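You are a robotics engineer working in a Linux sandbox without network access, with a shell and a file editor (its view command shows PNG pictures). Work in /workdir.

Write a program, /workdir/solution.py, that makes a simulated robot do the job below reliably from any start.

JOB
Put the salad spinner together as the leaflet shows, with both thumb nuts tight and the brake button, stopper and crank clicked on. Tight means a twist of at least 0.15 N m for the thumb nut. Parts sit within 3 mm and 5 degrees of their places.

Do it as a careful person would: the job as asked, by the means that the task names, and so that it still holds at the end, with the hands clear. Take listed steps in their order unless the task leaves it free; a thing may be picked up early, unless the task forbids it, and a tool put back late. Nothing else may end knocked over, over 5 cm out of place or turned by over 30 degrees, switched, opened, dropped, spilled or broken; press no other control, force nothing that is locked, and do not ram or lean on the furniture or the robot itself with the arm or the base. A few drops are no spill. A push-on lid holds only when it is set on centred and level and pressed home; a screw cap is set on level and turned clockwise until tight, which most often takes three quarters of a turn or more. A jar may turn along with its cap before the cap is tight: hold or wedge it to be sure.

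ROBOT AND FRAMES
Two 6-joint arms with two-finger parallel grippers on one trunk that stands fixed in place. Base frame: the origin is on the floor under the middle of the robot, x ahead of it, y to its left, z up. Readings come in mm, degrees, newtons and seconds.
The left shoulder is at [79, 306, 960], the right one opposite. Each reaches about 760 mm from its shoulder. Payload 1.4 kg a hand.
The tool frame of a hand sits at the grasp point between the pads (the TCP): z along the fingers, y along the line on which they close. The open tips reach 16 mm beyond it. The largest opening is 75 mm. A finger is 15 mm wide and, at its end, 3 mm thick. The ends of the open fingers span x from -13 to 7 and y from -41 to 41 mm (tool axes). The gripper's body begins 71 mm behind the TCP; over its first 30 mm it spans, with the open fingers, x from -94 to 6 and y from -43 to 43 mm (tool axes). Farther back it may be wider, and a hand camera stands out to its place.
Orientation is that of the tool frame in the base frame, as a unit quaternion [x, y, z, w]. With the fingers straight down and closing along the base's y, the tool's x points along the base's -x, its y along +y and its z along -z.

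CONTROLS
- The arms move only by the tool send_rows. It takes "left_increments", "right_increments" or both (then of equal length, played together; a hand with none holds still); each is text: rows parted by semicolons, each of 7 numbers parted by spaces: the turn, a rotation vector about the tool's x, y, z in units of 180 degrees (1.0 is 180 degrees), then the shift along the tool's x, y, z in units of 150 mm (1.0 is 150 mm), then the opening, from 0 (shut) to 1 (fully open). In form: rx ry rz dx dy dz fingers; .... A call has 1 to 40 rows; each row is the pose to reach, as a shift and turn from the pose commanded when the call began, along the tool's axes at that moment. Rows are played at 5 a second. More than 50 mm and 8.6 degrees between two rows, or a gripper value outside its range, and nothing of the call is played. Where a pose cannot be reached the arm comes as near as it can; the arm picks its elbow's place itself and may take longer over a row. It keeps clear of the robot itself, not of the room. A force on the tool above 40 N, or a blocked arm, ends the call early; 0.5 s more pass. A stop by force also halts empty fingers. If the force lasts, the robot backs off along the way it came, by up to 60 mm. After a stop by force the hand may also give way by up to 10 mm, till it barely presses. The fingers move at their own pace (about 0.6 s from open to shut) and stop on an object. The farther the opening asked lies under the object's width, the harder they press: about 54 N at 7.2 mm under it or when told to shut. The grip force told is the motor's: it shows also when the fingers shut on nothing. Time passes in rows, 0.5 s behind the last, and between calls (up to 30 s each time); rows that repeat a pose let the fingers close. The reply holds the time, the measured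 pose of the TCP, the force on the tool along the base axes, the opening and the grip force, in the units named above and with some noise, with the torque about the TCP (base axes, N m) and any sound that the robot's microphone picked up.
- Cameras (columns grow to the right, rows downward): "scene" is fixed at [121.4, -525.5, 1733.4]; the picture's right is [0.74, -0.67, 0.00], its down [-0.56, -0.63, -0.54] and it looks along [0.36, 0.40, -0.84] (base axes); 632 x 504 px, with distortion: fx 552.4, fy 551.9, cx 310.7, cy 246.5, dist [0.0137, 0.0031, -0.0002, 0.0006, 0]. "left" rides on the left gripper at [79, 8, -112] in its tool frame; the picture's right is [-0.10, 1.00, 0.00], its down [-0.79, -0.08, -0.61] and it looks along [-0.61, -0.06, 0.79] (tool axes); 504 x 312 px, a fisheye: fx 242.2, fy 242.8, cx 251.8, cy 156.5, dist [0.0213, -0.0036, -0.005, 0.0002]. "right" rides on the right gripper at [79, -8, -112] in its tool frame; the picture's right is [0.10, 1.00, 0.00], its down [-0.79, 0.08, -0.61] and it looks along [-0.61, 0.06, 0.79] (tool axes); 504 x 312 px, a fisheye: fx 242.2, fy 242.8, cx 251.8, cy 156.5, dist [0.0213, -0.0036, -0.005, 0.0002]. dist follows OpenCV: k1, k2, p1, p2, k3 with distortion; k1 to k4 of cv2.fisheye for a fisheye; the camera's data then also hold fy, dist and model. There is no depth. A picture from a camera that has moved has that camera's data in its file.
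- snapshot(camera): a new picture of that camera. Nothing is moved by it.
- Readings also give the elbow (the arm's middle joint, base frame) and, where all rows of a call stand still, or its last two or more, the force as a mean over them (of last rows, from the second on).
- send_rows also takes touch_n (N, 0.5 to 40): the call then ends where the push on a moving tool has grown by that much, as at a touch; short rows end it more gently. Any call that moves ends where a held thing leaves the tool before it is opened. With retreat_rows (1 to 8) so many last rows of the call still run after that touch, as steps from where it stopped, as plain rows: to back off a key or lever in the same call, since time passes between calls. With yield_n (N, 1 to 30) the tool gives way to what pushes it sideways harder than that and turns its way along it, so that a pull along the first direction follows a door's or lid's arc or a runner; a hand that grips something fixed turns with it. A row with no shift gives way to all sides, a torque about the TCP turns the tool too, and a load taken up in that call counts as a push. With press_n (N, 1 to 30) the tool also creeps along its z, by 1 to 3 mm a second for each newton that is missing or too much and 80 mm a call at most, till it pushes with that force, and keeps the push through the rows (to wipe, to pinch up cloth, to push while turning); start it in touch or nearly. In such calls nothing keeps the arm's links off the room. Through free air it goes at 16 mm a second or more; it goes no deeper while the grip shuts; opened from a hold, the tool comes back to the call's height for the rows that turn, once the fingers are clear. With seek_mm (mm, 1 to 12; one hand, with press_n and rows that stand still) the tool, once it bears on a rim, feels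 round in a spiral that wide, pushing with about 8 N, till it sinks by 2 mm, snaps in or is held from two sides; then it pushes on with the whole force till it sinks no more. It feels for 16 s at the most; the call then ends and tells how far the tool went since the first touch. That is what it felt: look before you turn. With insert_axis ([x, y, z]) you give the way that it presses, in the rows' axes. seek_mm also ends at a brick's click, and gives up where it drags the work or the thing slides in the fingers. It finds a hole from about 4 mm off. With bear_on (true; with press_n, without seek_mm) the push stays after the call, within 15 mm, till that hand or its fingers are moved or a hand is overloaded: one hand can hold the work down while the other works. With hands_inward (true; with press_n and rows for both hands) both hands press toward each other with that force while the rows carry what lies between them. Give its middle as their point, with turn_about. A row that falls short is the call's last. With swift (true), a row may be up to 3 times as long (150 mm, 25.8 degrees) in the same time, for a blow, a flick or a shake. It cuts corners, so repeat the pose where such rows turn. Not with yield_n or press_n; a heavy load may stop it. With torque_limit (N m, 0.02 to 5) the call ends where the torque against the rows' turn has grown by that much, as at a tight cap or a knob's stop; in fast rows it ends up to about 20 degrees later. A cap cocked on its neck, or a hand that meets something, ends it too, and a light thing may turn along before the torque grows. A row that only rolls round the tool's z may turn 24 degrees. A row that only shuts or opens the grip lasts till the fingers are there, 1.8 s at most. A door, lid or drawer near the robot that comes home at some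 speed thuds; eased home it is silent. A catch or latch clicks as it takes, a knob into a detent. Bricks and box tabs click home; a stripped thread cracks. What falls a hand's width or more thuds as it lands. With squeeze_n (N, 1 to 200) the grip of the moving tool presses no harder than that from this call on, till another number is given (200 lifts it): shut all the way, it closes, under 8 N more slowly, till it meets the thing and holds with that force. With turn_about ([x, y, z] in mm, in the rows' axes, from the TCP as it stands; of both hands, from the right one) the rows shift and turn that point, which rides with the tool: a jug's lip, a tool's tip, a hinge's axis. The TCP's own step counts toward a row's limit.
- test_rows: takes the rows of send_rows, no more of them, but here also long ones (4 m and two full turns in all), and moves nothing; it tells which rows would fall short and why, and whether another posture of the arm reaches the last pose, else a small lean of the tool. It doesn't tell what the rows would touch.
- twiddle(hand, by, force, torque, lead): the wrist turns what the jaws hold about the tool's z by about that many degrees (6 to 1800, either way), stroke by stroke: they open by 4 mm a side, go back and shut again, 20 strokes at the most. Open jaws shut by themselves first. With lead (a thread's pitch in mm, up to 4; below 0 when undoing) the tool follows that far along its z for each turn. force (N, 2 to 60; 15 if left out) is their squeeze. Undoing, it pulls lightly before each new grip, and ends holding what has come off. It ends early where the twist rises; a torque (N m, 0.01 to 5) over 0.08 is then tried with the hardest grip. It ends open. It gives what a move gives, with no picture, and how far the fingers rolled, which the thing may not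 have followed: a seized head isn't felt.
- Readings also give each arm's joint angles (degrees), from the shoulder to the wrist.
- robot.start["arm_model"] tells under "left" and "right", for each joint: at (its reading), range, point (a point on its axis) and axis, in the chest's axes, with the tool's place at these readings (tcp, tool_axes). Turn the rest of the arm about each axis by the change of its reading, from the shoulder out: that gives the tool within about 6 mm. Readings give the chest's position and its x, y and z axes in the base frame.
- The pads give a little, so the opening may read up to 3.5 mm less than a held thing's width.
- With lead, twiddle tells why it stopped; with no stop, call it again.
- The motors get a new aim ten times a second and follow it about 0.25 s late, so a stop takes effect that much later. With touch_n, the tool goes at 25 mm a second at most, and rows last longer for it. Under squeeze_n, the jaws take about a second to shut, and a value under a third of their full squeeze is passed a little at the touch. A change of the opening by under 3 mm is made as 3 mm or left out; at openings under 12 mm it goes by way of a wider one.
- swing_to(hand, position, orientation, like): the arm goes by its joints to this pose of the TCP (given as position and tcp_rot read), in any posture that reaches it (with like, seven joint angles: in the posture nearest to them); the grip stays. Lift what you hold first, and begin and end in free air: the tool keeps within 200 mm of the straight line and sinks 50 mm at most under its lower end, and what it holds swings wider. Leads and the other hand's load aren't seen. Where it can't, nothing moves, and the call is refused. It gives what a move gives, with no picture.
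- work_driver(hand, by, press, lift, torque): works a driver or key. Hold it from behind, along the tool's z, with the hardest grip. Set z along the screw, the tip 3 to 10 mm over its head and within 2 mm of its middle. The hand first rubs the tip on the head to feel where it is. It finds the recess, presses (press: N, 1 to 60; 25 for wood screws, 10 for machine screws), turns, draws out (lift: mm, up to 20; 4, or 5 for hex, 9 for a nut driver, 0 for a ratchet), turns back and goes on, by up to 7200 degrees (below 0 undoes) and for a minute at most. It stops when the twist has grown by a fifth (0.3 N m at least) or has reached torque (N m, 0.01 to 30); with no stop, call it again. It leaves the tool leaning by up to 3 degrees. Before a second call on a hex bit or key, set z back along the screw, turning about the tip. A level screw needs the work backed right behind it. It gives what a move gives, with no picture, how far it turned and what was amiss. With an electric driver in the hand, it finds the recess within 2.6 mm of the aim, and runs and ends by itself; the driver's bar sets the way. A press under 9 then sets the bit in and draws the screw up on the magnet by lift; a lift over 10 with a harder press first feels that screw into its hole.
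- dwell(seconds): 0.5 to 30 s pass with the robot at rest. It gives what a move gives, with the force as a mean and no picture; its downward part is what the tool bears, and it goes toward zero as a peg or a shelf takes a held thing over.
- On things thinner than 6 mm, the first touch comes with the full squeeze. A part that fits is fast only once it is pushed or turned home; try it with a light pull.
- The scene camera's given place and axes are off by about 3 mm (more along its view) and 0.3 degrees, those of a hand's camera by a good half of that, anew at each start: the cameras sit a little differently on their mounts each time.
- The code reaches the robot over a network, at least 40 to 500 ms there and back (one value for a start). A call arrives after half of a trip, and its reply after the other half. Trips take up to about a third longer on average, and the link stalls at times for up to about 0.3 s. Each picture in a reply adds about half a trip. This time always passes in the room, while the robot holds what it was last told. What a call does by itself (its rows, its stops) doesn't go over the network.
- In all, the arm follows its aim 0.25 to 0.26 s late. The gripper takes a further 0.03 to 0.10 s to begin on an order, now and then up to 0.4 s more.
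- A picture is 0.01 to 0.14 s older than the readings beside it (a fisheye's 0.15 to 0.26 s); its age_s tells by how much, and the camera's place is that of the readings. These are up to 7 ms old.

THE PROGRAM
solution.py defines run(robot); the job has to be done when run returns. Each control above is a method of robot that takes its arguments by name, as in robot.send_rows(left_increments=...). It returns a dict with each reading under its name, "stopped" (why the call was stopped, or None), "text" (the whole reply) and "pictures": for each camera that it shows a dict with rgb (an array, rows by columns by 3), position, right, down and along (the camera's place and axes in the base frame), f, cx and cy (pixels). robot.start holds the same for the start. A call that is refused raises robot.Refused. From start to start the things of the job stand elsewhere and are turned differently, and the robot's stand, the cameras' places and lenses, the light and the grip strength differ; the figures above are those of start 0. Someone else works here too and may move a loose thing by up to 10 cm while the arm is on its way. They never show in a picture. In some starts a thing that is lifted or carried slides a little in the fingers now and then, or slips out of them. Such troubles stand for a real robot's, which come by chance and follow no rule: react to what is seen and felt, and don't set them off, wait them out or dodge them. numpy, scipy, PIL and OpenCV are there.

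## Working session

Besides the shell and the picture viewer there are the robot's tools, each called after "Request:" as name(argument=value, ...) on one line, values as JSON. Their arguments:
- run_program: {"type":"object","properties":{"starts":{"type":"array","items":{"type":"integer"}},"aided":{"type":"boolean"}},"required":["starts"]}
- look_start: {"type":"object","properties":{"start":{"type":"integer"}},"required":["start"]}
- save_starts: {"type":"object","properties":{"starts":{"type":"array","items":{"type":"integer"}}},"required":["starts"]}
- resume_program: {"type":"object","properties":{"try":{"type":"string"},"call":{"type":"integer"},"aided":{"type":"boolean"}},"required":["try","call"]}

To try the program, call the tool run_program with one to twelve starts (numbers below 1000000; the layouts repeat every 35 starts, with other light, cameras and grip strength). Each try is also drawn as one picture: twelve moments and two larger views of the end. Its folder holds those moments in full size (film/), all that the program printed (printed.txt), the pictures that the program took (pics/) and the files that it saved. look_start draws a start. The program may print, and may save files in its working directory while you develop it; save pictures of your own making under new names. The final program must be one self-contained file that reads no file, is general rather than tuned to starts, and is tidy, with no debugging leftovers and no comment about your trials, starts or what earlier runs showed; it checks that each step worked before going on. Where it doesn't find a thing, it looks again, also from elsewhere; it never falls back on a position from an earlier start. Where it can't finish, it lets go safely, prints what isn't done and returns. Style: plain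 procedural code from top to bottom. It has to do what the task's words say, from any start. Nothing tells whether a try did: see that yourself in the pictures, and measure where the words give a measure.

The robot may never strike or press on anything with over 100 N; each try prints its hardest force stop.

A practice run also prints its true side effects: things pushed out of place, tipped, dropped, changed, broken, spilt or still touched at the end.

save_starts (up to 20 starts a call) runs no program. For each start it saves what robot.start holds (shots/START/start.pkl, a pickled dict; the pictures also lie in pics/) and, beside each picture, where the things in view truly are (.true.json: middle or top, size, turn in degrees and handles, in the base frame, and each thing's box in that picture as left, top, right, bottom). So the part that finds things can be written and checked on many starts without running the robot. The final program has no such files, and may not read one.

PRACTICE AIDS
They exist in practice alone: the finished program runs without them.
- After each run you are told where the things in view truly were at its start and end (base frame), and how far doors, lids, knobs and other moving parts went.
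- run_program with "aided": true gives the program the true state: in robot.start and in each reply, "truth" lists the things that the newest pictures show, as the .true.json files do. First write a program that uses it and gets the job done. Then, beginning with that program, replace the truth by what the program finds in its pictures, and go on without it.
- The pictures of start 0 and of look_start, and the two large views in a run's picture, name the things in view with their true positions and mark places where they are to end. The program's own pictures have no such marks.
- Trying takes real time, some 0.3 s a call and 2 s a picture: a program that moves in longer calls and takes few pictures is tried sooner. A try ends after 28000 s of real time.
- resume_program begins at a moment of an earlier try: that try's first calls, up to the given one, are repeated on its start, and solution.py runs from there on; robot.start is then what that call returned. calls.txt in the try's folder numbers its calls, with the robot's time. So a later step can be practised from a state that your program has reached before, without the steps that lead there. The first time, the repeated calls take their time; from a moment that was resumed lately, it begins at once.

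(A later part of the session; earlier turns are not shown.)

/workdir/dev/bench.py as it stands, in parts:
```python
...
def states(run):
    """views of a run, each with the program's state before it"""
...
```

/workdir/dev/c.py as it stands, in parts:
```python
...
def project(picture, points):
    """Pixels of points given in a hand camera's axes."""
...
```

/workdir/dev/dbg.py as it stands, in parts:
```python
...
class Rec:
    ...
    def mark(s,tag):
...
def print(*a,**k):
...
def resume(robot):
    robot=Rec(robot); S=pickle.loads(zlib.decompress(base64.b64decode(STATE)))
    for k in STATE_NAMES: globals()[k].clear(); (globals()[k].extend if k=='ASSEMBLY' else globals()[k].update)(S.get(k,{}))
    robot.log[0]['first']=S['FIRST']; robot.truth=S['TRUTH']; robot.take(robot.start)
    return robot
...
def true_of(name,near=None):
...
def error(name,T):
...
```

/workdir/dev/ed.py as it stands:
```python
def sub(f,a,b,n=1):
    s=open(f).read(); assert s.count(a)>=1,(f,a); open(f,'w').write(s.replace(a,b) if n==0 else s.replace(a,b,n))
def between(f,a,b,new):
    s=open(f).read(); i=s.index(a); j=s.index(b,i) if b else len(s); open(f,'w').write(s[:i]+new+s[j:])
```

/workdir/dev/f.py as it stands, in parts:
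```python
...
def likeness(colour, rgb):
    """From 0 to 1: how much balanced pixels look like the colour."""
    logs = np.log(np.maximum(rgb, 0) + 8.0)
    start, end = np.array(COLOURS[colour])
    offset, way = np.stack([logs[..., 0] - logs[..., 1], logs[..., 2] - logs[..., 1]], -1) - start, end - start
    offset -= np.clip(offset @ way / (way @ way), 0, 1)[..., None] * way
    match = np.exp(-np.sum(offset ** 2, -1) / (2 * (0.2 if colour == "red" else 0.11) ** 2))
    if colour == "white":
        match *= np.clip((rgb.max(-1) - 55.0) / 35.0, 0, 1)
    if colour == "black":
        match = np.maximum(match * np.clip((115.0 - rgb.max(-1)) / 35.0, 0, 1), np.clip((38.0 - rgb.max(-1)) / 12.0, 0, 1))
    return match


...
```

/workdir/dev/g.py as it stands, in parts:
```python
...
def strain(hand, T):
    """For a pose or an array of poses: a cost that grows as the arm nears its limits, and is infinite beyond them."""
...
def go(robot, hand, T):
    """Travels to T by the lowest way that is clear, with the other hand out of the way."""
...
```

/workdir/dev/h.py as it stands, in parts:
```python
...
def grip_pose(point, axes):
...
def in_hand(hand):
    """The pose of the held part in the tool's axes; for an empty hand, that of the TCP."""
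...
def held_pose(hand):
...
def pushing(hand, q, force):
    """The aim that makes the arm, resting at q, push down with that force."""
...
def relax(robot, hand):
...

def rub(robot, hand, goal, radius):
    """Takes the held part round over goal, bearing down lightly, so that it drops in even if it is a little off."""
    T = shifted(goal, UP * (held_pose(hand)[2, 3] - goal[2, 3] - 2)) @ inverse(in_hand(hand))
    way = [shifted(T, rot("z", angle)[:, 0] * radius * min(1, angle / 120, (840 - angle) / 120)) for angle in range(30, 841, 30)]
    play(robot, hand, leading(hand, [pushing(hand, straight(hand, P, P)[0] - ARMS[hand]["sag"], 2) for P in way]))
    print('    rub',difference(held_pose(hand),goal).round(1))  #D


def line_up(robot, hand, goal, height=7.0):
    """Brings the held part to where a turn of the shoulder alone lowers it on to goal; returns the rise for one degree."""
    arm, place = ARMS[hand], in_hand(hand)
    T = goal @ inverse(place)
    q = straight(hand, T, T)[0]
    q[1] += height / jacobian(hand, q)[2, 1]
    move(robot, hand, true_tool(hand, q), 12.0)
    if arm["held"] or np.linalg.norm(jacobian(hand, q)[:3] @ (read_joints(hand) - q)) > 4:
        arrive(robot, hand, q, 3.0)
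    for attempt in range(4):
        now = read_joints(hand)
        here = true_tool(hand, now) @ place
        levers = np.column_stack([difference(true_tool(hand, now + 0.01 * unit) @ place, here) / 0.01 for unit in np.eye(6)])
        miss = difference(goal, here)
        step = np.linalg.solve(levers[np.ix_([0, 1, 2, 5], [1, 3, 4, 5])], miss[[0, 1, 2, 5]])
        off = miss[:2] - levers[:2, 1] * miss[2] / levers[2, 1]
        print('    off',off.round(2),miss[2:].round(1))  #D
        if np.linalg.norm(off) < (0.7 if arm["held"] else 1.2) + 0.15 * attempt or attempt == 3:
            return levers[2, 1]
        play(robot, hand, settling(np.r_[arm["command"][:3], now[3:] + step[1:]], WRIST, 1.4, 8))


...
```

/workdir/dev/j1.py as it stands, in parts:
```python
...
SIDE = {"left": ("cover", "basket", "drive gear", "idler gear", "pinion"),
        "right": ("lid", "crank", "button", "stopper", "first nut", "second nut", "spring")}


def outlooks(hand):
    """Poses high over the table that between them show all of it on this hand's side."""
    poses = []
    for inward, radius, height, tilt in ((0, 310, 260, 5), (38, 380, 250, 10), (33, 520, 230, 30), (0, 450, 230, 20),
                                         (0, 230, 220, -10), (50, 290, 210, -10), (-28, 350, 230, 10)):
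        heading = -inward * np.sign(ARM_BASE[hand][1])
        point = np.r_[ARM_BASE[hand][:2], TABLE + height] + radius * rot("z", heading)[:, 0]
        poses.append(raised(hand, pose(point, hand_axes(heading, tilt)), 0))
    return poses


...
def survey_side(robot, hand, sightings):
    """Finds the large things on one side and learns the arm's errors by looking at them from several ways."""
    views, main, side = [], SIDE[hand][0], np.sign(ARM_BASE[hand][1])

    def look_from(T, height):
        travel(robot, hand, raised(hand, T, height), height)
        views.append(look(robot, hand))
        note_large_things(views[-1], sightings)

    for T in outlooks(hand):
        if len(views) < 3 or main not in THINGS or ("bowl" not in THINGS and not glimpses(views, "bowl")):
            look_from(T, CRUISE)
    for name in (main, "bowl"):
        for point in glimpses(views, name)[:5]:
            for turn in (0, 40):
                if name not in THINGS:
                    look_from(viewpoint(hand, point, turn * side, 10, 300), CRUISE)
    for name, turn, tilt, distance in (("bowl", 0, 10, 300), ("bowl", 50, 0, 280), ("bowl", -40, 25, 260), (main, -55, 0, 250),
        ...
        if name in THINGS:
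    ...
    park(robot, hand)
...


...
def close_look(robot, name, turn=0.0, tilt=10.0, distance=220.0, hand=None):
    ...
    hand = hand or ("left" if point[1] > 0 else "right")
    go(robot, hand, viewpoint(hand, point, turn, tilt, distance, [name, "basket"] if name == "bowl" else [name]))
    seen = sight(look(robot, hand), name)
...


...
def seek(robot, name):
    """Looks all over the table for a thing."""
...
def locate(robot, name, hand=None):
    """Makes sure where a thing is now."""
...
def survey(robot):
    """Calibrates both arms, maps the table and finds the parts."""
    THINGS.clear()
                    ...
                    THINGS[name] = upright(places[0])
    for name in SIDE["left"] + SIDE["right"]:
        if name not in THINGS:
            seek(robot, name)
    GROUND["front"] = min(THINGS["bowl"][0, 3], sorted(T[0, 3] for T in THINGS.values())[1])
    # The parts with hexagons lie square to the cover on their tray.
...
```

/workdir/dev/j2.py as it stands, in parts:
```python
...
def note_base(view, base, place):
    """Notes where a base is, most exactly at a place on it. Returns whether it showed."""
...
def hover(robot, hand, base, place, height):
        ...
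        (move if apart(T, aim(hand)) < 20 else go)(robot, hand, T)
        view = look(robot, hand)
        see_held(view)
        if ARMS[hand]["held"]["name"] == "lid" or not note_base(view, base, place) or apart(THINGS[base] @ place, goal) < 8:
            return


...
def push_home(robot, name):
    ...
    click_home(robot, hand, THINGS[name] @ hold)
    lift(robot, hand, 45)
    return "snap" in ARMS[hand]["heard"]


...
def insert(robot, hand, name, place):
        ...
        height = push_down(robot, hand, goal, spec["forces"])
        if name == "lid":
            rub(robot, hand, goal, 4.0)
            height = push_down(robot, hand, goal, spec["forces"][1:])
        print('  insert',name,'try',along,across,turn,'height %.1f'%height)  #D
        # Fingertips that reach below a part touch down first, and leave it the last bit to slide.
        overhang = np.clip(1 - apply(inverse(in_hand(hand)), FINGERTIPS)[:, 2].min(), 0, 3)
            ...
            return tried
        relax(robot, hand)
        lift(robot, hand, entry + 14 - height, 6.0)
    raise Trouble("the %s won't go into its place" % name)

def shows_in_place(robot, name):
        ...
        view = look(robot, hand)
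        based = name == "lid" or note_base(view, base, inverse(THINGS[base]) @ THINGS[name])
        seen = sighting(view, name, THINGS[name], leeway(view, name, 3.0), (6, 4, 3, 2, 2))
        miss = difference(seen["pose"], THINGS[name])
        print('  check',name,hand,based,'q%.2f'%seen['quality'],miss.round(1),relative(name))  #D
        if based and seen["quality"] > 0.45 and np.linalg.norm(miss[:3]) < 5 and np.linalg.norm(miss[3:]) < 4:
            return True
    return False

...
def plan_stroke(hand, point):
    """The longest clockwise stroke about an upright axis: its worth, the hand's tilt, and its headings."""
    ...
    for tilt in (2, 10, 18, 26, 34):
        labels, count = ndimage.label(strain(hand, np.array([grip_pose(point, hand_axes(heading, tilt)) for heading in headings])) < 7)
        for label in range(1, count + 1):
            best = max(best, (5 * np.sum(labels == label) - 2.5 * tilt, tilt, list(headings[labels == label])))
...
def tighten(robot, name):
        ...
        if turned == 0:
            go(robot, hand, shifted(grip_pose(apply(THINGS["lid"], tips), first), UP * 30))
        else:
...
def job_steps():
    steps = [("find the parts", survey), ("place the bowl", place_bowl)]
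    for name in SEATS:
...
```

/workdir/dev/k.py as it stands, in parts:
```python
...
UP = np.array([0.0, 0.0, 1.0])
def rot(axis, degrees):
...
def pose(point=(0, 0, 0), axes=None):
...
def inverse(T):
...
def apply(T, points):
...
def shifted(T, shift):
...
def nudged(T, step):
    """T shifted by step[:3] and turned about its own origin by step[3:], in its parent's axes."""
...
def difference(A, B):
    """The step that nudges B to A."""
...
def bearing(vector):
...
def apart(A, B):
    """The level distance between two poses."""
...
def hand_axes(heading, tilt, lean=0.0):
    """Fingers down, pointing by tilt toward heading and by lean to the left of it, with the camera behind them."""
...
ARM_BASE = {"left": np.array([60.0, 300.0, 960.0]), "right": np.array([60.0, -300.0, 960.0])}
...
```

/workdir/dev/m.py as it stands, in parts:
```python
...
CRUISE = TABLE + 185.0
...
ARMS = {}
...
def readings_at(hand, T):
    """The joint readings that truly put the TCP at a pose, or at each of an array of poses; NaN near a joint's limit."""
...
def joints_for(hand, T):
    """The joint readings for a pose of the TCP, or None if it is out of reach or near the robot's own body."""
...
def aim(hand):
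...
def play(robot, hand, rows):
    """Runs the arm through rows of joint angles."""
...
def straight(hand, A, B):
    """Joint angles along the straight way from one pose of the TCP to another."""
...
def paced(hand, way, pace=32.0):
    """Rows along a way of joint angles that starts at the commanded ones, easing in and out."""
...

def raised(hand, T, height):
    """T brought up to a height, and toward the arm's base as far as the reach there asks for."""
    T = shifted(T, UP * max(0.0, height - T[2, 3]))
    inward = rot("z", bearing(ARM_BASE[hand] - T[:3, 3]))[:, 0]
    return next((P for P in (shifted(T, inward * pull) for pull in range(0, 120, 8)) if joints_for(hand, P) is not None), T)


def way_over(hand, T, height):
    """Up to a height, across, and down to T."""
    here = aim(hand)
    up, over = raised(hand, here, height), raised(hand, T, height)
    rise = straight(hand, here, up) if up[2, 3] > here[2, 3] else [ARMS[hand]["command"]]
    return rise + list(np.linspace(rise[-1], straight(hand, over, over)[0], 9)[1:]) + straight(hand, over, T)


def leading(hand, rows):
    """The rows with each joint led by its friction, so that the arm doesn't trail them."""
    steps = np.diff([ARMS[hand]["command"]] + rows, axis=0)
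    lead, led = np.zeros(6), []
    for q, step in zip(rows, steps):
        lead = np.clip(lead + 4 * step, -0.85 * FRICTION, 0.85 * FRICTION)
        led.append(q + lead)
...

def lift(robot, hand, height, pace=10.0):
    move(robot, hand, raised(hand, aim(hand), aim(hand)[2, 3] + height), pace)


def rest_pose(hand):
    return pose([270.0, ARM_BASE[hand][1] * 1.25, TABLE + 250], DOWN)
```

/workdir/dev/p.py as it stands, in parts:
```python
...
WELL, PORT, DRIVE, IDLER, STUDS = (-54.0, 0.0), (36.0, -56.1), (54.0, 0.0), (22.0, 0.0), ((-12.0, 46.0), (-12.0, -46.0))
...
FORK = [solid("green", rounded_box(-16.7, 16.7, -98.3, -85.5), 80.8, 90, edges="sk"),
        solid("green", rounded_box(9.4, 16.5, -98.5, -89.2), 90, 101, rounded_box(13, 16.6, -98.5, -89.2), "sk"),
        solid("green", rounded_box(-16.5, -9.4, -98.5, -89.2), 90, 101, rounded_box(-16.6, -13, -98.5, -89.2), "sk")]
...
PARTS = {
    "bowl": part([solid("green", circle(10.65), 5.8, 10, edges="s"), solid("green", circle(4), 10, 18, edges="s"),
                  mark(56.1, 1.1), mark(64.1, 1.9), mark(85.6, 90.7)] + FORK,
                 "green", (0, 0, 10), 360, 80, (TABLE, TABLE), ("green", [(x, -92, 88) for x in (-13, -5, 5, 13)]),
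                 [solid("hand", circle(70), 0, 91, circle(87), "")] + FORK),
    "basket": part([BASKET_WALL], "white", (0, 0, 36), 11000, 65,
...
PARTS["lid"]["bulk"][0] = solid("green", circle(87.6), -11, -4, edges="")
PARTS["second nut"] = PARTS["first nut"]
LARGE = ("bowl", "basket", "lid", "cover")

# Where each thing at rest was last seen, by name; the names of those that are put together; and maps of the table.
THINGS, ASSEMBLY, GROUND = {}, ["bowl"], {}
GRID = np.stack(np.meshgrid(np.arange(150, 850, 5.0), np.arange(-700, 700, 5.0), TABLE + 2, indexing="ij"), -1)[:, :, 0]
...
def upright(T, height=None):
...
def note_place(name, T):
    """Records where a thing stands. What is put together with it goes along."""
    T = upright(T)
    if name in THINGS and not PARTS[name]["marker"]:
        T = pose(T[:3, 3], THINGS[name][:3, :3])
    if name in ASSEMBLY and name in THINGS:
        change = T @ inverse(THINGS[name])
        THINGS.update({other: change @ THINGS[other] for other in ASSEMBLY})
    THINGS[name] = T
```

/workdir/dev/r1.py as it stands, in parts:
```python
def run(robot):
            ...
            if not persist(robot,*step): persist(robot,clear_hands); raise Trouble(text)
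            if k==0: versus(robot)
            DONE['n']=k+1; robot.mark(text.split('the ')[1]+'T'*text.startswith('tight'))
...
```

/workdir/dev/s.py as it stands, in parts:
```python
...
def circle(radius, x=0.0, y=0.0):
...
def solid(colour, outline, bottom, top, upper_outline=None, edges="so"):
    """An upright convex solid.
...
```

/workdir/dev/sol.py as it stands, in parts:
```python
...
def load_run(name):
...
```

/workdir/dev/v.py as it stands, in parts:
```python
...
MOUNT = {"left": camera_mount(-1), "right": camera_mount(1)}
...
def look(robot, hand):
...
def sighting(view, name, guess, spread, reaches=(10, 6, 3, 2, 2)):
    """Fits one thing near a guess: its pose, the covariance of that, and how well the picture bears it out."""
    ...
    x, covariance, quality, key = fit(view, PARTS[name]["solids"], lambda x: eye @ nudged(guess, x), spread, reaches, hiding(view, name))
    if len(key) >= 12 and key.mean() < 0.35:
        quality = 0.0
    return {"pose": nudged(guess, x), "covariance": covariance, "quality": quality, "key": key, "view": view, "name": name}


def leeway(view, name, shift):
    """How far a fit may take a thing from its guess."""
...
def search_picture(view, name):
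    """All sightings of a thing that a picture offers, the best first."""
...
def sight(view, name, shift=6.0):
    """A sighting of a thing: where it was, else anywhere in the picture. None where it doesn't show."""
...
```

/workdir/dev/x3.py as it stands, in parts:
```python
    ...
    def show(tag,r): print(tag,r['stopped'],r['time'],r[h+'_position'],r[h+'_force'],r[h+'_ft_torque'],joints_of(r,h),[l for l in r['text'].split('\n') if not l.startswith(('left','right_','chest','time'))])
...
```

View /tmp/a.png

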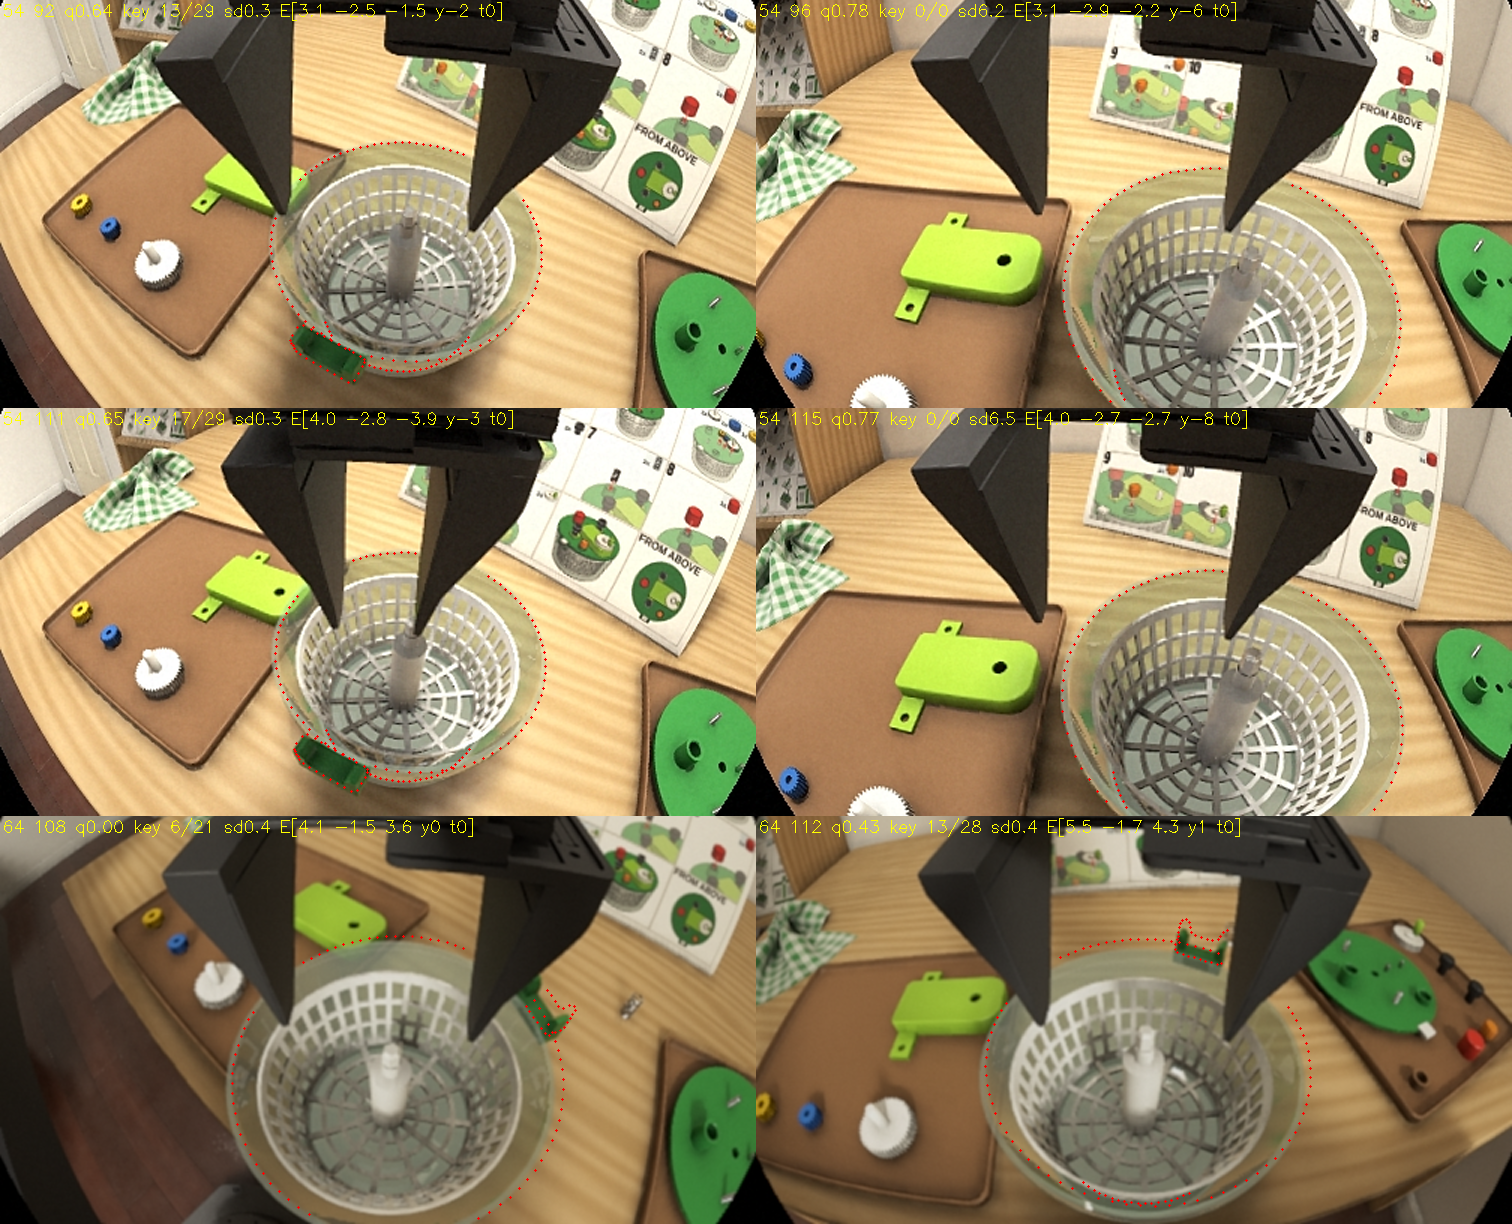

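```bash
cd /workdir/dev; tail -32 ../runs/038_start54/out.txt | cut -c1-170; cat > t53.py <<'E'
from sol import *
L=load_run('038_start54'); S=[e['note']['state'] for e in L if 'state' in e.get('note',{})][-1]
THINGS.update(S['THINGS']); ASSEMBLY[:]=S['ASSEMBLY']
for h in ARMS: ARMS[h].update(S['ARMS'][h])
for k in (0,1):
  p=apply(THINGS['lid'],STUDS[k]+(30,)); print(p)
  for h in ARMS:
    w,t,H=plan_stroke(h,p); print(h,w,t,H[:1],H[-1:])
    if H:
        T=grip_pose(p,hand_axes(H[0],t)); print(joints_for(h,T),joints_for(h,shifted(T,UP*30)),readings_at(h,shifted(T,UP*30)))
E
python3 t53.py
```

```text
 572   base lid (q0.96, ([ 0.6,  0.9, -0.1, -0.1,  0.2,  0.4]), E[3.2 -1.4 0.2 y-1 t0])
 574     arrive [2.3 0.3 1.3]
 574     off [-2.24 -0.23] [-8.6 -0.4  1.   0.2]
 575     off [0.77 0.28] [-7.1 -0.3  0.4  0.1]
 577   lowered 2 [-1.  -0.6 -3.7 -0.1  0.8 -0.1] [-1.0, 0.9, 1.2]
 578     press 0 1.3 [-0.9  0.7 -2.   0.1  0.3 -0.1] F [0.4, 0.9, 0.2] 
 579     press 0 0.0 [-0.9  0.5 -2.1  0.1  0.2 -0.1] F [1.4, -0.3, -0.6] 
 580     press 2 0.0 [-0.8 -0.1 -2.2  0.1  0.2 -0.2] F [2.2, 0.0, 2.3] 
 581     press 3 0.0 [-1.9  0.8 -2.6  0.1  0.2 -0. ] F [-1.0, -0.4, 1.6] 
 581   insert first nut try 0 0 0 height -2.6
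 586   base lid (q0.91, ([-2.4,  0. , -0.1, -0.1, -0.2, -0.1]), E[1.8 -1.4 -0.1 y-2 t0])
 586   check first nut right True q0.94 [-1.  -0.2  0.   0.   0.   0. ] R[0.1 0.5 -1.0 y59 t0]
 586 == first nut call 586 t 1511.4
 586 trouble: the right arm cant reach its aim
 589 trouble: the right arm cant reach its aim
 592 trouble: the right arm cant reach its aim
 595 trouble: the right arm cant reach its aim
 597 trouble: the right arm cant reach its aim
 599 trouble: the right arm cant reach its aim
 601 trouble: the right arm cant reach its aim
 603 trouble: the right arm cant reach its aim
 605 trouble: the right arm cant reach its aim
 607 trouble: the right arm cant reach its aim
 609 trouble: the right arm cant reach its aim
 611 trouble: the right arm cant reach its aim
 611 Traceback (most recent call last):
  File "solution.py", line 1858, in run
    if not persist(robot,*step): persist(robot,clear_hands); raise Trouble(text)
                                                             ^^^^^^^^^^^^^^^^^^^
<run_path>.Trouble: tighten the first nut

 611 FAILED Trouble(tighten the first nut)
[ 532.61 -134.08  865.06]
left -inf 0 [] []
right 105.0 18 [89.3449447997028] [-55.655055200297205]
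[ 17.67  58.06 -50.57 -11.37  18.73  71.91] None [nan nan nan nan nan nan]
[ 440.76 -128.97  865.06]
left 20.0 34 [1.5924286151552707] [-98.40757138484473]
[-54.85  61.5  -55.85 -29.12  28.43  53.12] None [nan nan nan nan nan nan]
right 180.0 2 [114.18896945584798] [-65.81103054415202]
[ 28.73  36.05 -10.4  -23.95   3.59  86.53] [ 28.73  34.99 -15.56 -17.72   3.59  86.53] [ 28.73  34.99 -15.56 -17.72   3.59  86.53]
```

```bash
cd /workdir/dev; python3 - <<'E'
from ed import *
# ---- reach-safe rising
between('m.py','def raised(','def leading(','''def raised(hand, T, height):
    """T brought up to a height; drawn toward the arm's base and tilted outward as far as the reach there asks for."""
    T = shifted(T, UP * max(0.0, height - T[2, 3]))
    inward, sideways, _ = rot("z", bearing(ARM_BASE[hand] - T[:3, 3])).T
    return next((P for P in (nudged(T, k * np.r_[5 * inward, 1.2 * sideways]) for k in range(30)) if joints_for(hand, P) is not None), T)


def way_up(hand, T, height):
    """Joint angles from T up to a height, as straight and as far as the arm's reach allows."""
    levels = np.linspace(T[2, 3], height, int((height - T[2, 3]) / 12) + 2)[1:] if height > T[2, 3] else []
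    return [q for q in (joints_for(hand, raised(hand, T, level)) for level in levels) if q is not None]


def way_over(hand, T, height):
    """Up to a height, across, and down to T."""
    rise = [ARMS[hand]["command"]] + way_up(hand, aim(hand), height)
    fall = way_up(hand, T, height)[::-1] + straight(hand, T, T)
    return rise[1:] + list(np.linspace(rise[-1], fall[0], 9)[1:]) + fall[1:]


''')
between('m.py','def lift(','def rest_pose(','''def lift(robot, hand, height, pace=10.0):
    way = way_up(hand, aim(hand), aim(hand)[2, 3] + height)
    if way:
        play(robot, hand, leading(hand, paced(hand, way, pace)))


''')
# ---- the bowl with the basket in it
sub('p.py','''PARTS["second nut"] = PARTS["first nut"]
''','''PARTS["second nut"] = PARTS["first nut"]
# With the basket in it, the clear bowl is known by the basket's wall.
FILLED_BOWL = {"solids": [solid("white", circle(58.4), 10, 77, circle(72.4), "s"), mark(85.6, 90.7)] + FORK, "colour": "white",
               "seed": np.array([0.0, 0.0, 46.0]), "area": 11000, "bulk": PARTS["bowl"]["bulk"] + [solid("white", circle(11), 70, 105, edges="")]}
''')
sub('p.py','''    T = upright(T)
    if name in THINGS and not PARTS[name]["marker"]:
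        T = pose(T[:3, 3], THINGS[name][:3, :3])
''','''    T = upright(T)
    if name in THINGS and not PARTS[name]["marker"]:
        T = pose(T[:3, 3], THINGS[name][:3, :3])
    if name == "bowl" and name in THINGS and abs(difference(T, THINGS[name])[5]) < 4:
        T = upright(pose(T[:3, 3], (T + THINGS[name])[:3, :3]))
''')
sub('v.py','''    if len(key) >= 12 and key.mean() < 0.35:
        quality = 0.0
''','''    if len(key) >= 12 and key.mean() < 0.35:
        quality = 0.0
    if name == "bowl" and key.sum() < 8:
        x[5] = 0.0
''')
sub('j1.py','''[name, "basket"] if name == "bowl" else [name]))''','''["bowl", "basket"] if name in ("bowl", "basket") else [name]))''')
sub('j2.py','''        view = look(robot, hand)
        if not any([note_base(view, other, np.eye(4)) for other in ("bowl", "basket")]):
''','''        if not note_base(look(robot, hand), "bowl", np.eye(4)):
''')
sub('j2.py','''        based = name == "lid" or note_base(view, base, inverse(THINGS[base]) @ THINGS[name])
''','''        based = base == "bowl" or note_base(view, base, inverse(THINGS[base]) @ THINGS[name])
''')
sub('j2.py','''        if based and seen["quality"] > 0.45 and np.linalg.norm(miss[:3]) < 5 and np.linalg.norm(miss[3:]) < 4:
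            return True
''','''        off, askew = np.linalg.norm(miss[:3]), np.linalg.norm(miss[3:5])
        if based and seen["quality"] > 0.45 and off < (9 if base == "bowl" else 5) and askew < 2.5 and abs(miss[5]) < 5:
            return True
''')
sub('j2.py','''    if name == "lid":
        locate(robot, "lid")
        ASSEMBLY.remove("basket")
        del THINGS["basket"]
''','''    if name == "basket":
        PARTS["bowl"].update(FILLED_BOWL)
        ASSEMBLY.remove(name)
        del THINGS[name]
    if name == "lid":
        locate(robot, name)
''')
sub('dbg.py','''    robot.log[0]['first']=S['FIRST']''','''    if 'basket' not in THINGS and 'cover' in THINGS: PARTS['bowl'].update(FILLED_BOWL)
    robot.log[0]['first']=S['FIRST']''')
# ---- lid: a wiggle about its middle
between('h.py','def rub(','def line_up(','''def rub(robot, hand, goal, radius, turn):
    """Bears down lightly and takes the held part round over goal, then turns it to and fro, so that it drops in."""
    over = shifted(goal, UP * (held_pose(hand)[2, 3] - goal[2, 3] - 2))
    way = [shifted(over, rot("z", angle)[:, 0] * radius * min(1, angle / 120, (840 - angle) / 120)) for angle in range(30, 841, 30)]
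    way += [over @ pose(axes=rot("z", turn * math.sin(angle))) for angle in np.linspace(0, 2 * math.pi, 25)[1:] if turn]
    way = [T @ inverse(in_hand(hand)) for T in way]
    play(robot, hand, leading(hand, [pushing(hand, straight(hand, T, T)[0] - ARMS[hand]["sag"], 2) for T in way]))
    print('    rub',turn,difference(held_pose(hand),goal).round(1))  #D


''')
sub('j2.py','''        if name == "lid":
            rub(robot, hand, goal, 4.0)
''','''        if name == "lid":
            rub(robot, hand, goal, 4.0, 6.0 * (height > 3))
''')
# ---- spring: the height at which it sticks tells its range
sub('j2.py','''        relax(robot, hand)
        lift(robot, hand, entry + 14 - height, 6.0)
''','''        if name == "spring" and abs(height - 15) < 6:
            # It stands on the well's rim, whose height tells how far it is from the camera.
            line = in_hand(hand)[:3, 3] - MOUNT[hand][:3, 3]
            ARMS[hand]["held"]["place"] = shifted(in_hand(hand), line * (15 - height) / (aim(hand)[2, :3] @ line))
        relax(robot, hand)
        lift(robot, hand, entry + 14 - height, 6.0)
''')
# ---- tighten: headroom over the nut
sub('j2.py','''        labels, count = ndimage.label(strain(hand, np.array([grip_pose(point, hand_axes(heading, tilt)) for heading in headings])) < 7)
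''','''        poses = np.array([grip_pose(point, hand_axes(heading, tilt)) for heading in headings])
        labels, count = ndimage.label((strain(hand, poses) < 7) & np.isfinite(strain(hand, shifted(poses, UP * 16))))
''')
sub('j2.py','''            go(robot, hand, shifted(grip_pose(apply(THINGS["lid"], tips), first), UP * 30))''','''            T = grip_pose(apply(THINGS["lid"], tips), first)
            go(robot, hand, raised(hand, T, T[2, 3] + 25))''')
sub('j2.py','''        lift(robot, hand, 45)
        if arm["stopped"]:''','''        lift(robot, hand, min(45.0, CRUISE + 10 - aim(hand)[2, 3]))
        if arm["stopped"]:''')
# ---- the survey in two steps
sub('j1.py','''    for name in SIDE["left"] + SIDE["right"]:
        if name not in THINGS:
            seek(robot, name)
''','''

def find_parts(robot):
    """Seeks the parts that the survey didn't show."""
    for name in SIDE["left"] + SIDE["right"]:
        if name not in THINGS:
            seek(robot, name)
''')
sub('j1.py','"""Calibrates both arms, maps the table and finds the parts."""','"""Calibrates both arms, maps the table and notes the parts on it."""')
sub('j2.py','steps = [("find the parts", survey), ','steps = [("survey the table", survey), ("find the parts", find_parts), ')
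sub('r1.py','if k==0: versus','if k==1: versus')
sub('j1.py','''def outlooks(hand):
    """Poses high over the table that between them show all of it on this hand's side."""''','''CHANCE = np.random.default_rng(0)


def outlooks(hand, scatter=0.0):
    """Poses high over the table that between them show all of it on this hand's side; scatter varies them."""''')
sub('j1.py','''"spring")}


CHANCE''','''"spring")}
CHANCE''')
sub('j1.py','''        heading = -inward * np.sign(ARM_BASE[hand][1])
''','''        heading = (CHANCE.uniform(-scatter, scatter) - inward) * np.sign(ARM_BASE[hand][1])
''')
sub('j1.py','''        for T in outlooks(hand):
            go(robot, hand, T)''','''        for T in outlooks(hand, 10.0):
            go(robot, hand, T)''')
E
grep -n "raised" *.py | grep -v "^t[0-9]"; cat > t54.py <<'E'
from bench import *
import sol; sol.print=lambda *a,**k:None
rng=np.random.default_rng(0); rows={}
ORIG=dict(PARTS['bowl'])
for run in ('036','038'):
  for v in states(run):
    if 'basket' not in ASSEMBLY or 'lid' in ASSEMBLY or ARMS[v['side']]['held']: continue
    r=true_of('bowl')
    if not r or np.linalg.norm((r[0]-v['camera'])[:3,3])>480: continue
    c=project(v['picture'],apply(inverse(v['camera']),apply(r[0],(0,0,50))))
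    if not(60<c[0]<440 and 0<c[1]<230): continue
    PARTS['bowl'].update(FILLED_BOWL); del THINGS['basket']; ASSEMBLY.remove('basket')
    s=sight(v,'bowl'); s2=search_picture(v,'bowl')
    rows.setdefault(v['run'],[]).append('%d %s: %s | %s'%(v['call'],v['stack'][-1][:6],s and 'q%.2f k%d/%d %s'%(s['quality'],s['key'].sum(),len(s['key']),error('bowl',s['pose'])[:-4]),s2 and 'q%.2f %s'%(s2[0]['quality'],error('bowl',s2[0]['pose'])[:-4])))
for k,r in rows.items(): print(k); print('\n'.join('   '+x for x in r[:4]))
E
python3 t54.py
```

```text
j1.py:17:        poses.append(raised(hand, pose(point, hand_axes(heading, tilt)), 0))
j1.py:49:        travel(robot, hand, raised(hand, T, height), height)
j2.py:289:            go(robot, hand, raised(hand, T, T[2, 3] + 25))
m.py:123:def raised(hand, T, height):
m.py:133:    return [q for q in (joints_for(hand, raised(hand, T, level)) for level in levels) if q is not None]
036_start0
   90 shows_: q0.79 k8/11 E[0.9 0.6 0.2 y-0 | []
   92 close_: q0.75 k14/24 E[1.7 -0.2 -0.2 y-0 | q0.76 E[1.6 -0.2 -0.2 y-0
   96 fit_pa: q0.87 k2/3 E[3.7 -2.1 0.5 y-2 | []
036_start11
   126 shows_: q0.74 k22/39 E[-0.6 -1.0 2.0 y-0 | q0.75 E[-0.6 -1.0 2.0 y-0
   128 close_: q0.73 k20/39 E[0.8 -1.2 1.7 y-0 | q0.74 E[0.8 -1.2 1.6 y-0
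   130 close_: q0.67 k16/35 E[1.5 -0.2 1.4 y-0 | []
   132 close_: q0.70 k9/19 E[1.5 -1.4 0.9 y0 | []
036_start31
   109 shows_: q0.72 k7/15 E[1.0 -1.5 0.3 y-1 | []
   111 shows_: q0.82 k25/34 E[1.8 -0.1 0.5 y0 | q0.81 E[1.8 -0.0 0.5 y0
   113 close_: q0.81 k21/29 E[1.5 -1.5 1.0 y-0 | q0.82 E[1.6 -1.5 1.0 y-0
   118 fit_pa: q0.79 k28/33 E[0.7 3.0 3.5 y0 | []
036_start33
   106 shows_: q0.79 k0/0 E[-2.0 0.8 3.6 y-0 | []
   108 close_: q0.66 k16/30 E[-1.1 -0.1 3.7 y-1 | q0.66 E[-1.0 -0.1 3.7 y-1
   112 fit_pa: q0.88 k0/0 E[-1.5 -0.3 4.5 y-0 | []
036_start9
   110 shows_: q0.78 k17/21 E[-0.7 1.6 0.0 y1 | q0.77 E[-0.7 1.6 0.0 y1
   112 close_: q0.74 k26/30 E[-0.8 1.1 0.0 y0 | q0.73 E[-0.7 1.2 -0.1 y0
   116 fit_pa: q0.89 k0/0 E[-1.4 1.2 -0.2 y0 | []
038_start35
   196 shows_: q0.77 k25/33 E[1.3 -0.6 -0.4 y-1 | q0.78 E[1.3 -0.6 -0.4 y-1
   198 close_: q0.79 k19/27 E[1.1 0.0 -0.1 y-0 | q0.79 E[1.1 0.1 -0.1 y-0
   202 put_in: q0.80 k0/0 E[5.5 -0.0 2.1 y-0 | []
038_start43
   107 shows_: q0.85 k27/33 E[1.2 -0.2 0.7 y-1 | q0.83 E[1.2 -0.2 0.7 y-1
   109 close_: q0.88 k34/34 E[0.7 0.3 0.7 y-1 | q0.87 E[0.8 0.4 0.7 y-1
   113 put_in: q0.81 k0/0 E[1.5 -0.7 0.8 y-1 | []
038_start48
   109 shows_: q0.83 k0/0 E[-0.9 -1.7 2.3 y-0 | []
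   111 close_: q0.85 k31/32 E[-0.9 -1.1 2.7 y-0 | q0.85 E[-0.9 -1.1 2.6 y-0
   115 put_in: q0.91 k0/0 E[-1.5 -1.4 2.6 y-0 | []
038_start53
   137 shows_: q0.72 k10/18 E[-1.0 0.1 1.3 y1 | []
   139 close_: q0.76 k25/36 E[0.2 0.6 1.5 y1 | q0.76 E[0.2 0.6 1.5 y1
   143 put_in: q0.83 k14/20 E[-0.4 2.1 0.9 y0 | []
038_start54
   90 shows_: q0.83 k19/19 E[2.4 -1.8 0.2 y-1 | q0.82 E[2.5 -1.8 0.2 y-1
   92 close_: q0.67 k18/29 E[2.3 -1.2 0.7 y-1 | q0.66 E[2.3 -1.2 0.6 y-1
   96 put_in: q0.76 k0/0 E[3.4 -2.6 -0.0 y-2 | []
   111 close_: q0.66 k16/29 E[2.7 -2.1 0.5 y-1 | q0.66 E[2.7 -2.1 0.5 y-1
038_start57
   142 shows_: q0.69 k21/34 E[1.0 0.7 -0.1 y-0 | q0.70 E[1.0 0.7 -0.1 y-0
   144 close_: q0.72 k14/23 E[1.4 0.7 0.2 y-0 | q0.72 E[1.4 0.7 0.2 y-0
   148 put_in: q0.73 k0/0 E[2.0 -0.5 0.5 y1 | []
   150 pick: None | []
038_start64
   108 shows_: None | []
   110 shows_: q0.66 k16/33 E[-0.2 2.5 1.2 y-0 | []
   112 shows_: None | []
```

```bash
cd /workdir/dev; cat > t55.py <<'E'
from bench import *
want=eval(sys.argv[1]); I=[]
PARTS['bowl'].update(FILLED_BOWL)
for run in sorted({r for r,c in want}):
  for v in states(run):
    if (run,v['call']) not in want: continue
    THINGS.pop('basket',None)
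    s=sighting(v,'bowl',THINGS['bowl'],leeway(v,'bowl',6))
    e,target,w=v['matches'][0]
    c=project(v['picture'],apply(inverse(v['camera']),apply(s['pose'],(0,-92,90)))); half=45; z=4
    x0=int(np.clip(c[0]-half,0,504-2*half)); y0=int(np.clip(c[1]-half,0,312-2*half))
    im=cv2.resize(np.clip(v['image'][y0:y0+2*half,x0:x0+2*half,::-1],0,255).astype(np.uint8),None,fx=z,fy=z,interpolation=cv2.INTER_CUBIC)
    for p,t,k in zip(e['pixel'],target,w):
        cv2.circle(im,tuple(np.round((p-[x0,y0]+.5)*z-.5).astype(int)),1,(0,0,255),-1)
        if k>0.2: cv2.circle(im,tuple(np.round((t-[x0,y0]+.5)*z-.5).astype(int)),1,(255,255,0),-1)
    im=im[::-1,::-1].copy(); cv2.putText(im,'%s %d q%.2f key %d/%d %s'%(run[-2:],v['call'],s['quality'],s['key'].sum(),len(s['key']),error('bowl',s['pose'])[:-4]),(2,16),0,.42,(0,255,255)); I.append(im)
cols=4
while len(I)%cols: I.append(I[0]*0)
cv2.imwrite('/tmp/a.png',np.vstack([np.hstack(I[i:i+cols]) for i in range(0,len(I),cols)]))
E
python3 t55.py "[('038_start54',92),('038_start57',144),('036_start11',130),('036_start33',108),('038_start64',108),('038_start64',110),('038_start64',112),('038_start53',137)]"
```

```text
(no output)
```

View /tmp/a.png

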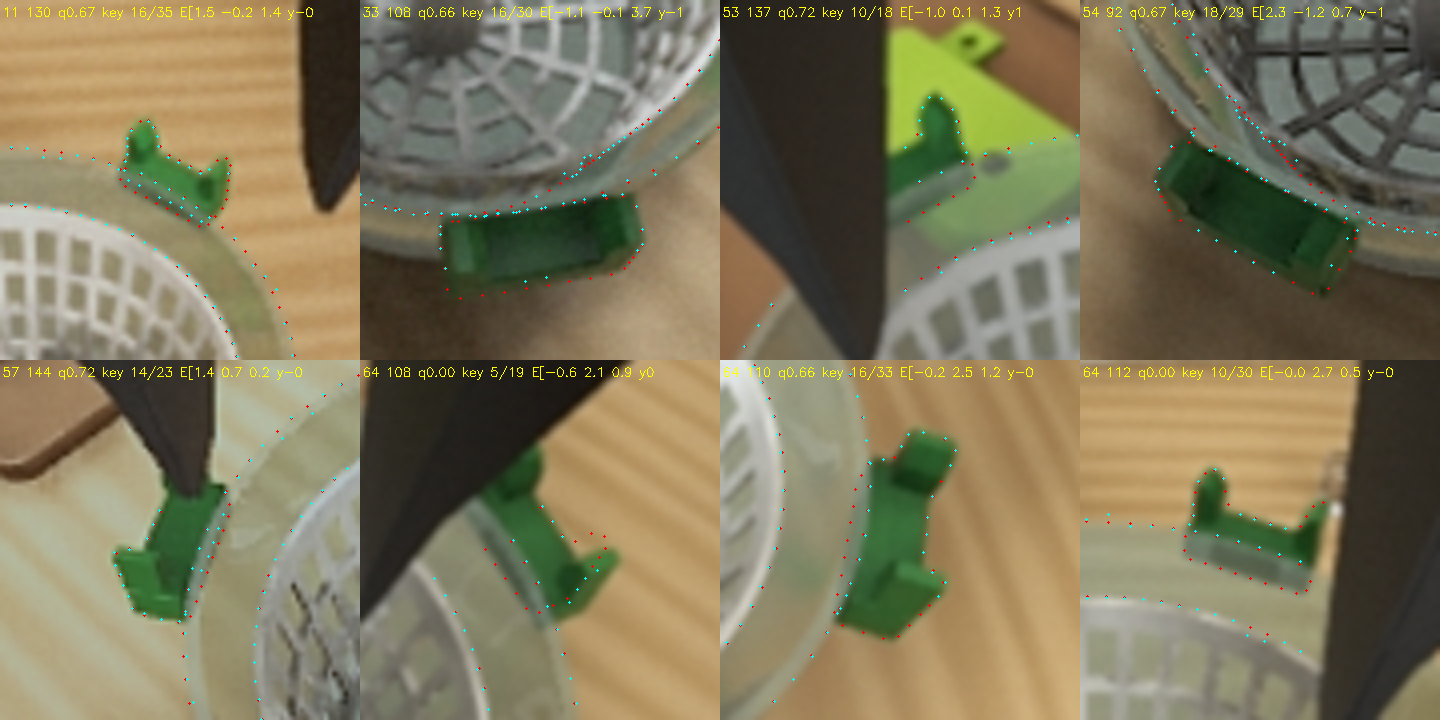

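```bash
cd /workdir/dev; cat > t56.py <<'E'
from bench import *
import sol; sol.print=lambda *a,**k:None
# general benchmark: python3 t56.py runs names 'patch code'
exec(sys.argv[3],sol.__dict__) if len(sys.argv)>3 else None
names=sys.argv[2].split(','); rows={}; ORIG=dict(PARTS['bowl']); rng=np.random.default_rng(0); n=0
for run in sys.argv[1].split(','):
  for v in states(run):
    PARTS['bowl'].update(ORIG)
    if 'basket' in ASSEMBLY and 'lid' not in ASSEMBLY: PARTS['bowl'].update(FILLED_BOWL); del THINGS['basket']; ASSEMBLY.remove('basket')
    if 'basket' not in THINGS and 'lid' not in ASSEMBLY and not any(a['held'] and a['held']['name']=='basket' for a in ARMS.values()): PARTS['bowl'].update(FILLED_BOWL)
    if 'tighten' in v['stack'] and v['call']%5: continue
    for name in names:
        if name not in THINGS or (name=='bowl' and ('lid' in ASSEMBLY or (ARMS[v['side']]['held'] or {}).get('name')=='lid')) or (name in ASSEMBLY and name not in('bowl','lid')): continue
        r=true_of(name,THINGS[name][:3,3])
        if not r or apart(r[0],THINGS[name])>12: continue
        c3=apply(inverse(v['camera']),apply(r[0],PARTS[name]['seed'])); c=project(v['picture'],c3)
        if np.linalg.norm(c3)>(340 if name in LARGE else 260) or not(150<c[0]<350 and 30<c[1]<200): continue
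        s=sol.sighting(v,name,THINGS[name],leeway(v,name,6))
        rows.setdefault(name,[]).append((s['quality'],*difference(s['pose'],r[0])[[0,1,2,5]],s['key'].mean() if len(s['key'])>11 else np.nan))
for k,r in rows.items():
    r=np.array(r); print(k.ljust(10),len(r),'q pct 2/10/50',np.percentile(r[:,0],[2,10,50]).round(2),'xy 50/90/99',np.percentile(np.hypot(r[:,1],r[:,2]),[50,90,99]).round(1),'z rms %.1f'%np.sqrt(np.mean(r[:,3]**2)),'yaw 50/90/99',np.percentile(np.abs(r[:,4]),[50,90,99]).round(1) if PARTS[k]['marker'] else '','key',np.nanpercentile(r[:,5],[5,25,50]).round(2) if k=='bowl' else '')
E
cat > /tmp/p1.py <<'E'
src=open('f.py').read()
exec(src.replace('(0.2 if colour == "red" else 0.11)','{"red": 0.2, "green": 0.16}.get(colour, 0.11)'))
E
(python3 t56.py 036,038 bowl,lid > /tmp/o0.txt &  python3 t56.py 036,038 bowl,lid "$(cat /tmp/p1.py)" > /tmp/o1.txt; wait); cat /tmp/o0.txt /tmp/o1.txt
```

```text
bowl       215 q pct 2/10/50 [0.   0.43 0.79] xy 50/90/99 [1.8 3.9 6.8] z rms 1.9 yaw 50/90/99 [0.3 1.7 4.1] key [0.3  0.55 0.67]
lid        427 q pct 2/10/50 [0.64 0.73 0.83] xy 50/90/99 [1.5 3.3 5.7] z rms 1.3 yaw 50/90/99 [0.3 1.  3.3] key 
bowl       215 q pct 2/10/50 [0.39 0.54 0.83] xy 50/90/99 [1.8 3.7 6.5] z rms 1.8 yaw 50/90/99 [0.3 1.3 4.1] key [0.5 0.7 0.8]
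lid        427 q pct 2/10/50 [0.64 0.72 0.83] xy 50/90/99 [1.5 3.3 5.7] z rms 1.3 yaw 50/90/99 [0.3 1.  3.3] key 
```

```bash
cd /workdir/dev; python3 - <<'E'
from ed import *
sub('f.py','(0.2 if colour == "red" else 0.11)','{"red": 0.2, "green": 0.16}.get(colour, 0.11)')
E
cat > /tmp/p1.py <<'E'
src=open('f.py').read()
exec(src.replace('"green": 0.16}','"green": 0.16,"blue":0.16,"orange":0.16,"lime":0.14,"yellow":0.13,"white":0.13}'))
E
N="basket,pinion,idler gear,drive gear,cover,first nut,second nut,button,stopper,crank,spring"
(python3 t56.py 036,038 "$N" > /tmp/o0.txt &  python3 t56.py 036,038 "$N" "$(cat /tmp/p1.py)" > /tmp/o1.txt; wait); cat /tmp/o0.txt; echo; cat /tmp/o1.txt
```

```text
cover      156 q pct 2/10/50 [0.65 0.8  0.93] xy 50/90/99 [1.8 3.5 6.2] z rms 1.4 yaw 50/90/99 [0.4 0.9 1.8] key 
spring     61 q pct 2/10/50 [0.71 0.78 0.91] xy 50/90/99 [1.7 3.8 5.4] z rms 0.3 yaw 50/90/99  key 
basket     50 q pct 2/10/50 [0.65 0.66 0.85] xy 50/90/99 [1.6 3.6 4.3] z rms 2.0 yaw 50/90/99  key 
pinion     33 q pct 2/10/50 [0.75 0.78 0.85] xy 50/90/99 [1.5 2.3 3.5] z rms 0.3 yaw 50/90/99  key 
idler gear 83 q pct 2/10/50 [0.37 0.55 0.87] xy 50/90/99 [ 1.8  6.1 10.4] z rms 1.1 yaw 50/90/99  key 
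drive gear 58 q pct 2/10/50 [0.57 0.68 0.82] xy 50/90/99 [1.4 3.2 7.2] z rms 0.4 yaw 50/90/99  key 
first nut  30 q pct 2/10/50 [0.63 0.69 0.9 ] xy 50/90/99 [ 1.8  4.7 10.8] z rms 0.3 yaw 50/90/99  key 
crank      60 q pct 2/10/50 [0.61 0.67 0.76] xy 50/90/99 [ 2.6  3.9 11.4] z rms 0.5 yaw 50/90/99 [1.6 3.6 4.2] key 
second nut 53 q pct 2/10/50 [0.   0.67 0.9 ] xy 50/90/99 [2.  3.5 9.6] z rms 0.1 yaw 50/90/99  key 
stopper    67 q pct 2/10/50 [0.5  0.78 0.84] xy 50/90/99 [1.4 2.2 3.1] z rms 0.1 yaw 50/90/99  key 
button     27 q pct 2/10/50 [0.8  0.82 0.85] xy 50/90/99 [1.1 1.7 2.2] z rms 0.5 yaw 50/90/99  key 

cover      156 q pct 2/10/50 [0.68 0.84 0.94] xy 50/90/99 [1.8 3.4 6. ] z rms 1.5 yaw 50/90/99 [0.4 0.9 1.9] key 
spring     61 q pct 2/10/50 [0.71 0.78 0.91] xy 50/90/99 [1.7 3.8 5.4] z rms 0.3 yaw 50/90/99  key 
basket     50 q pct 2/10/50 [0.55 0.69 0.85] xy 50/90/99 [1.6 3.6 4.3] z rms 2.0 yaw 50/90/99  key 
pinion     33 q pct 2/10/50 [0.74 0.78 0.85] xy 50/90/99 [1.5 2.3 3.5] z rms 0.3 yaw 50/90/99  key 
idler gear 83 q pct 2/10/50 [0.39 0.65 0.89] xy 50/90/99 [ 1.9  6.6 11.2] z rms 1.1 yaw 50/90/99  key 
drive gear 58 q pct 2/10/50 [0.57 0.69 0.81] xy 50/90/99 [1.4 3.2 7.2] z rms 0.4 yaw 50/90/99  key 
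first nut  30 q pct 2/10/50 [0.63 0.69 0.9 ] xy 50/90/99 [ 1.8  4.7 10.8] z rms 0.3 yaw 50/90/99  key 
crank      60 q pct 2/10/50 [0.6  0.68 0.76] xy 50/90/99 [ 2.6  3.9 11.4] z rms 0.5 yaw 50/90/99 [1.5 3.7 4.1] key 
second nut 53 q pct 2/10/50 [0.   0.67 0.9 ] xy 50/90/99 [2.  3.5 9.6] z rms 0.1 yaw 50/90/99  key 
stopper    67 q pct 2/10/50 [0.67 0.76 0.87] xy 50/90/99 [1.4 2.2 3.1] z rms 0.1 yaw 50/90/99  key 
button     27 q pct 2/10/50 [0.8  0.82 0.85] xy 50/90/99 [1.1 1.7 2.2] z rms 0.5 yaw 50/90/99  key 
```

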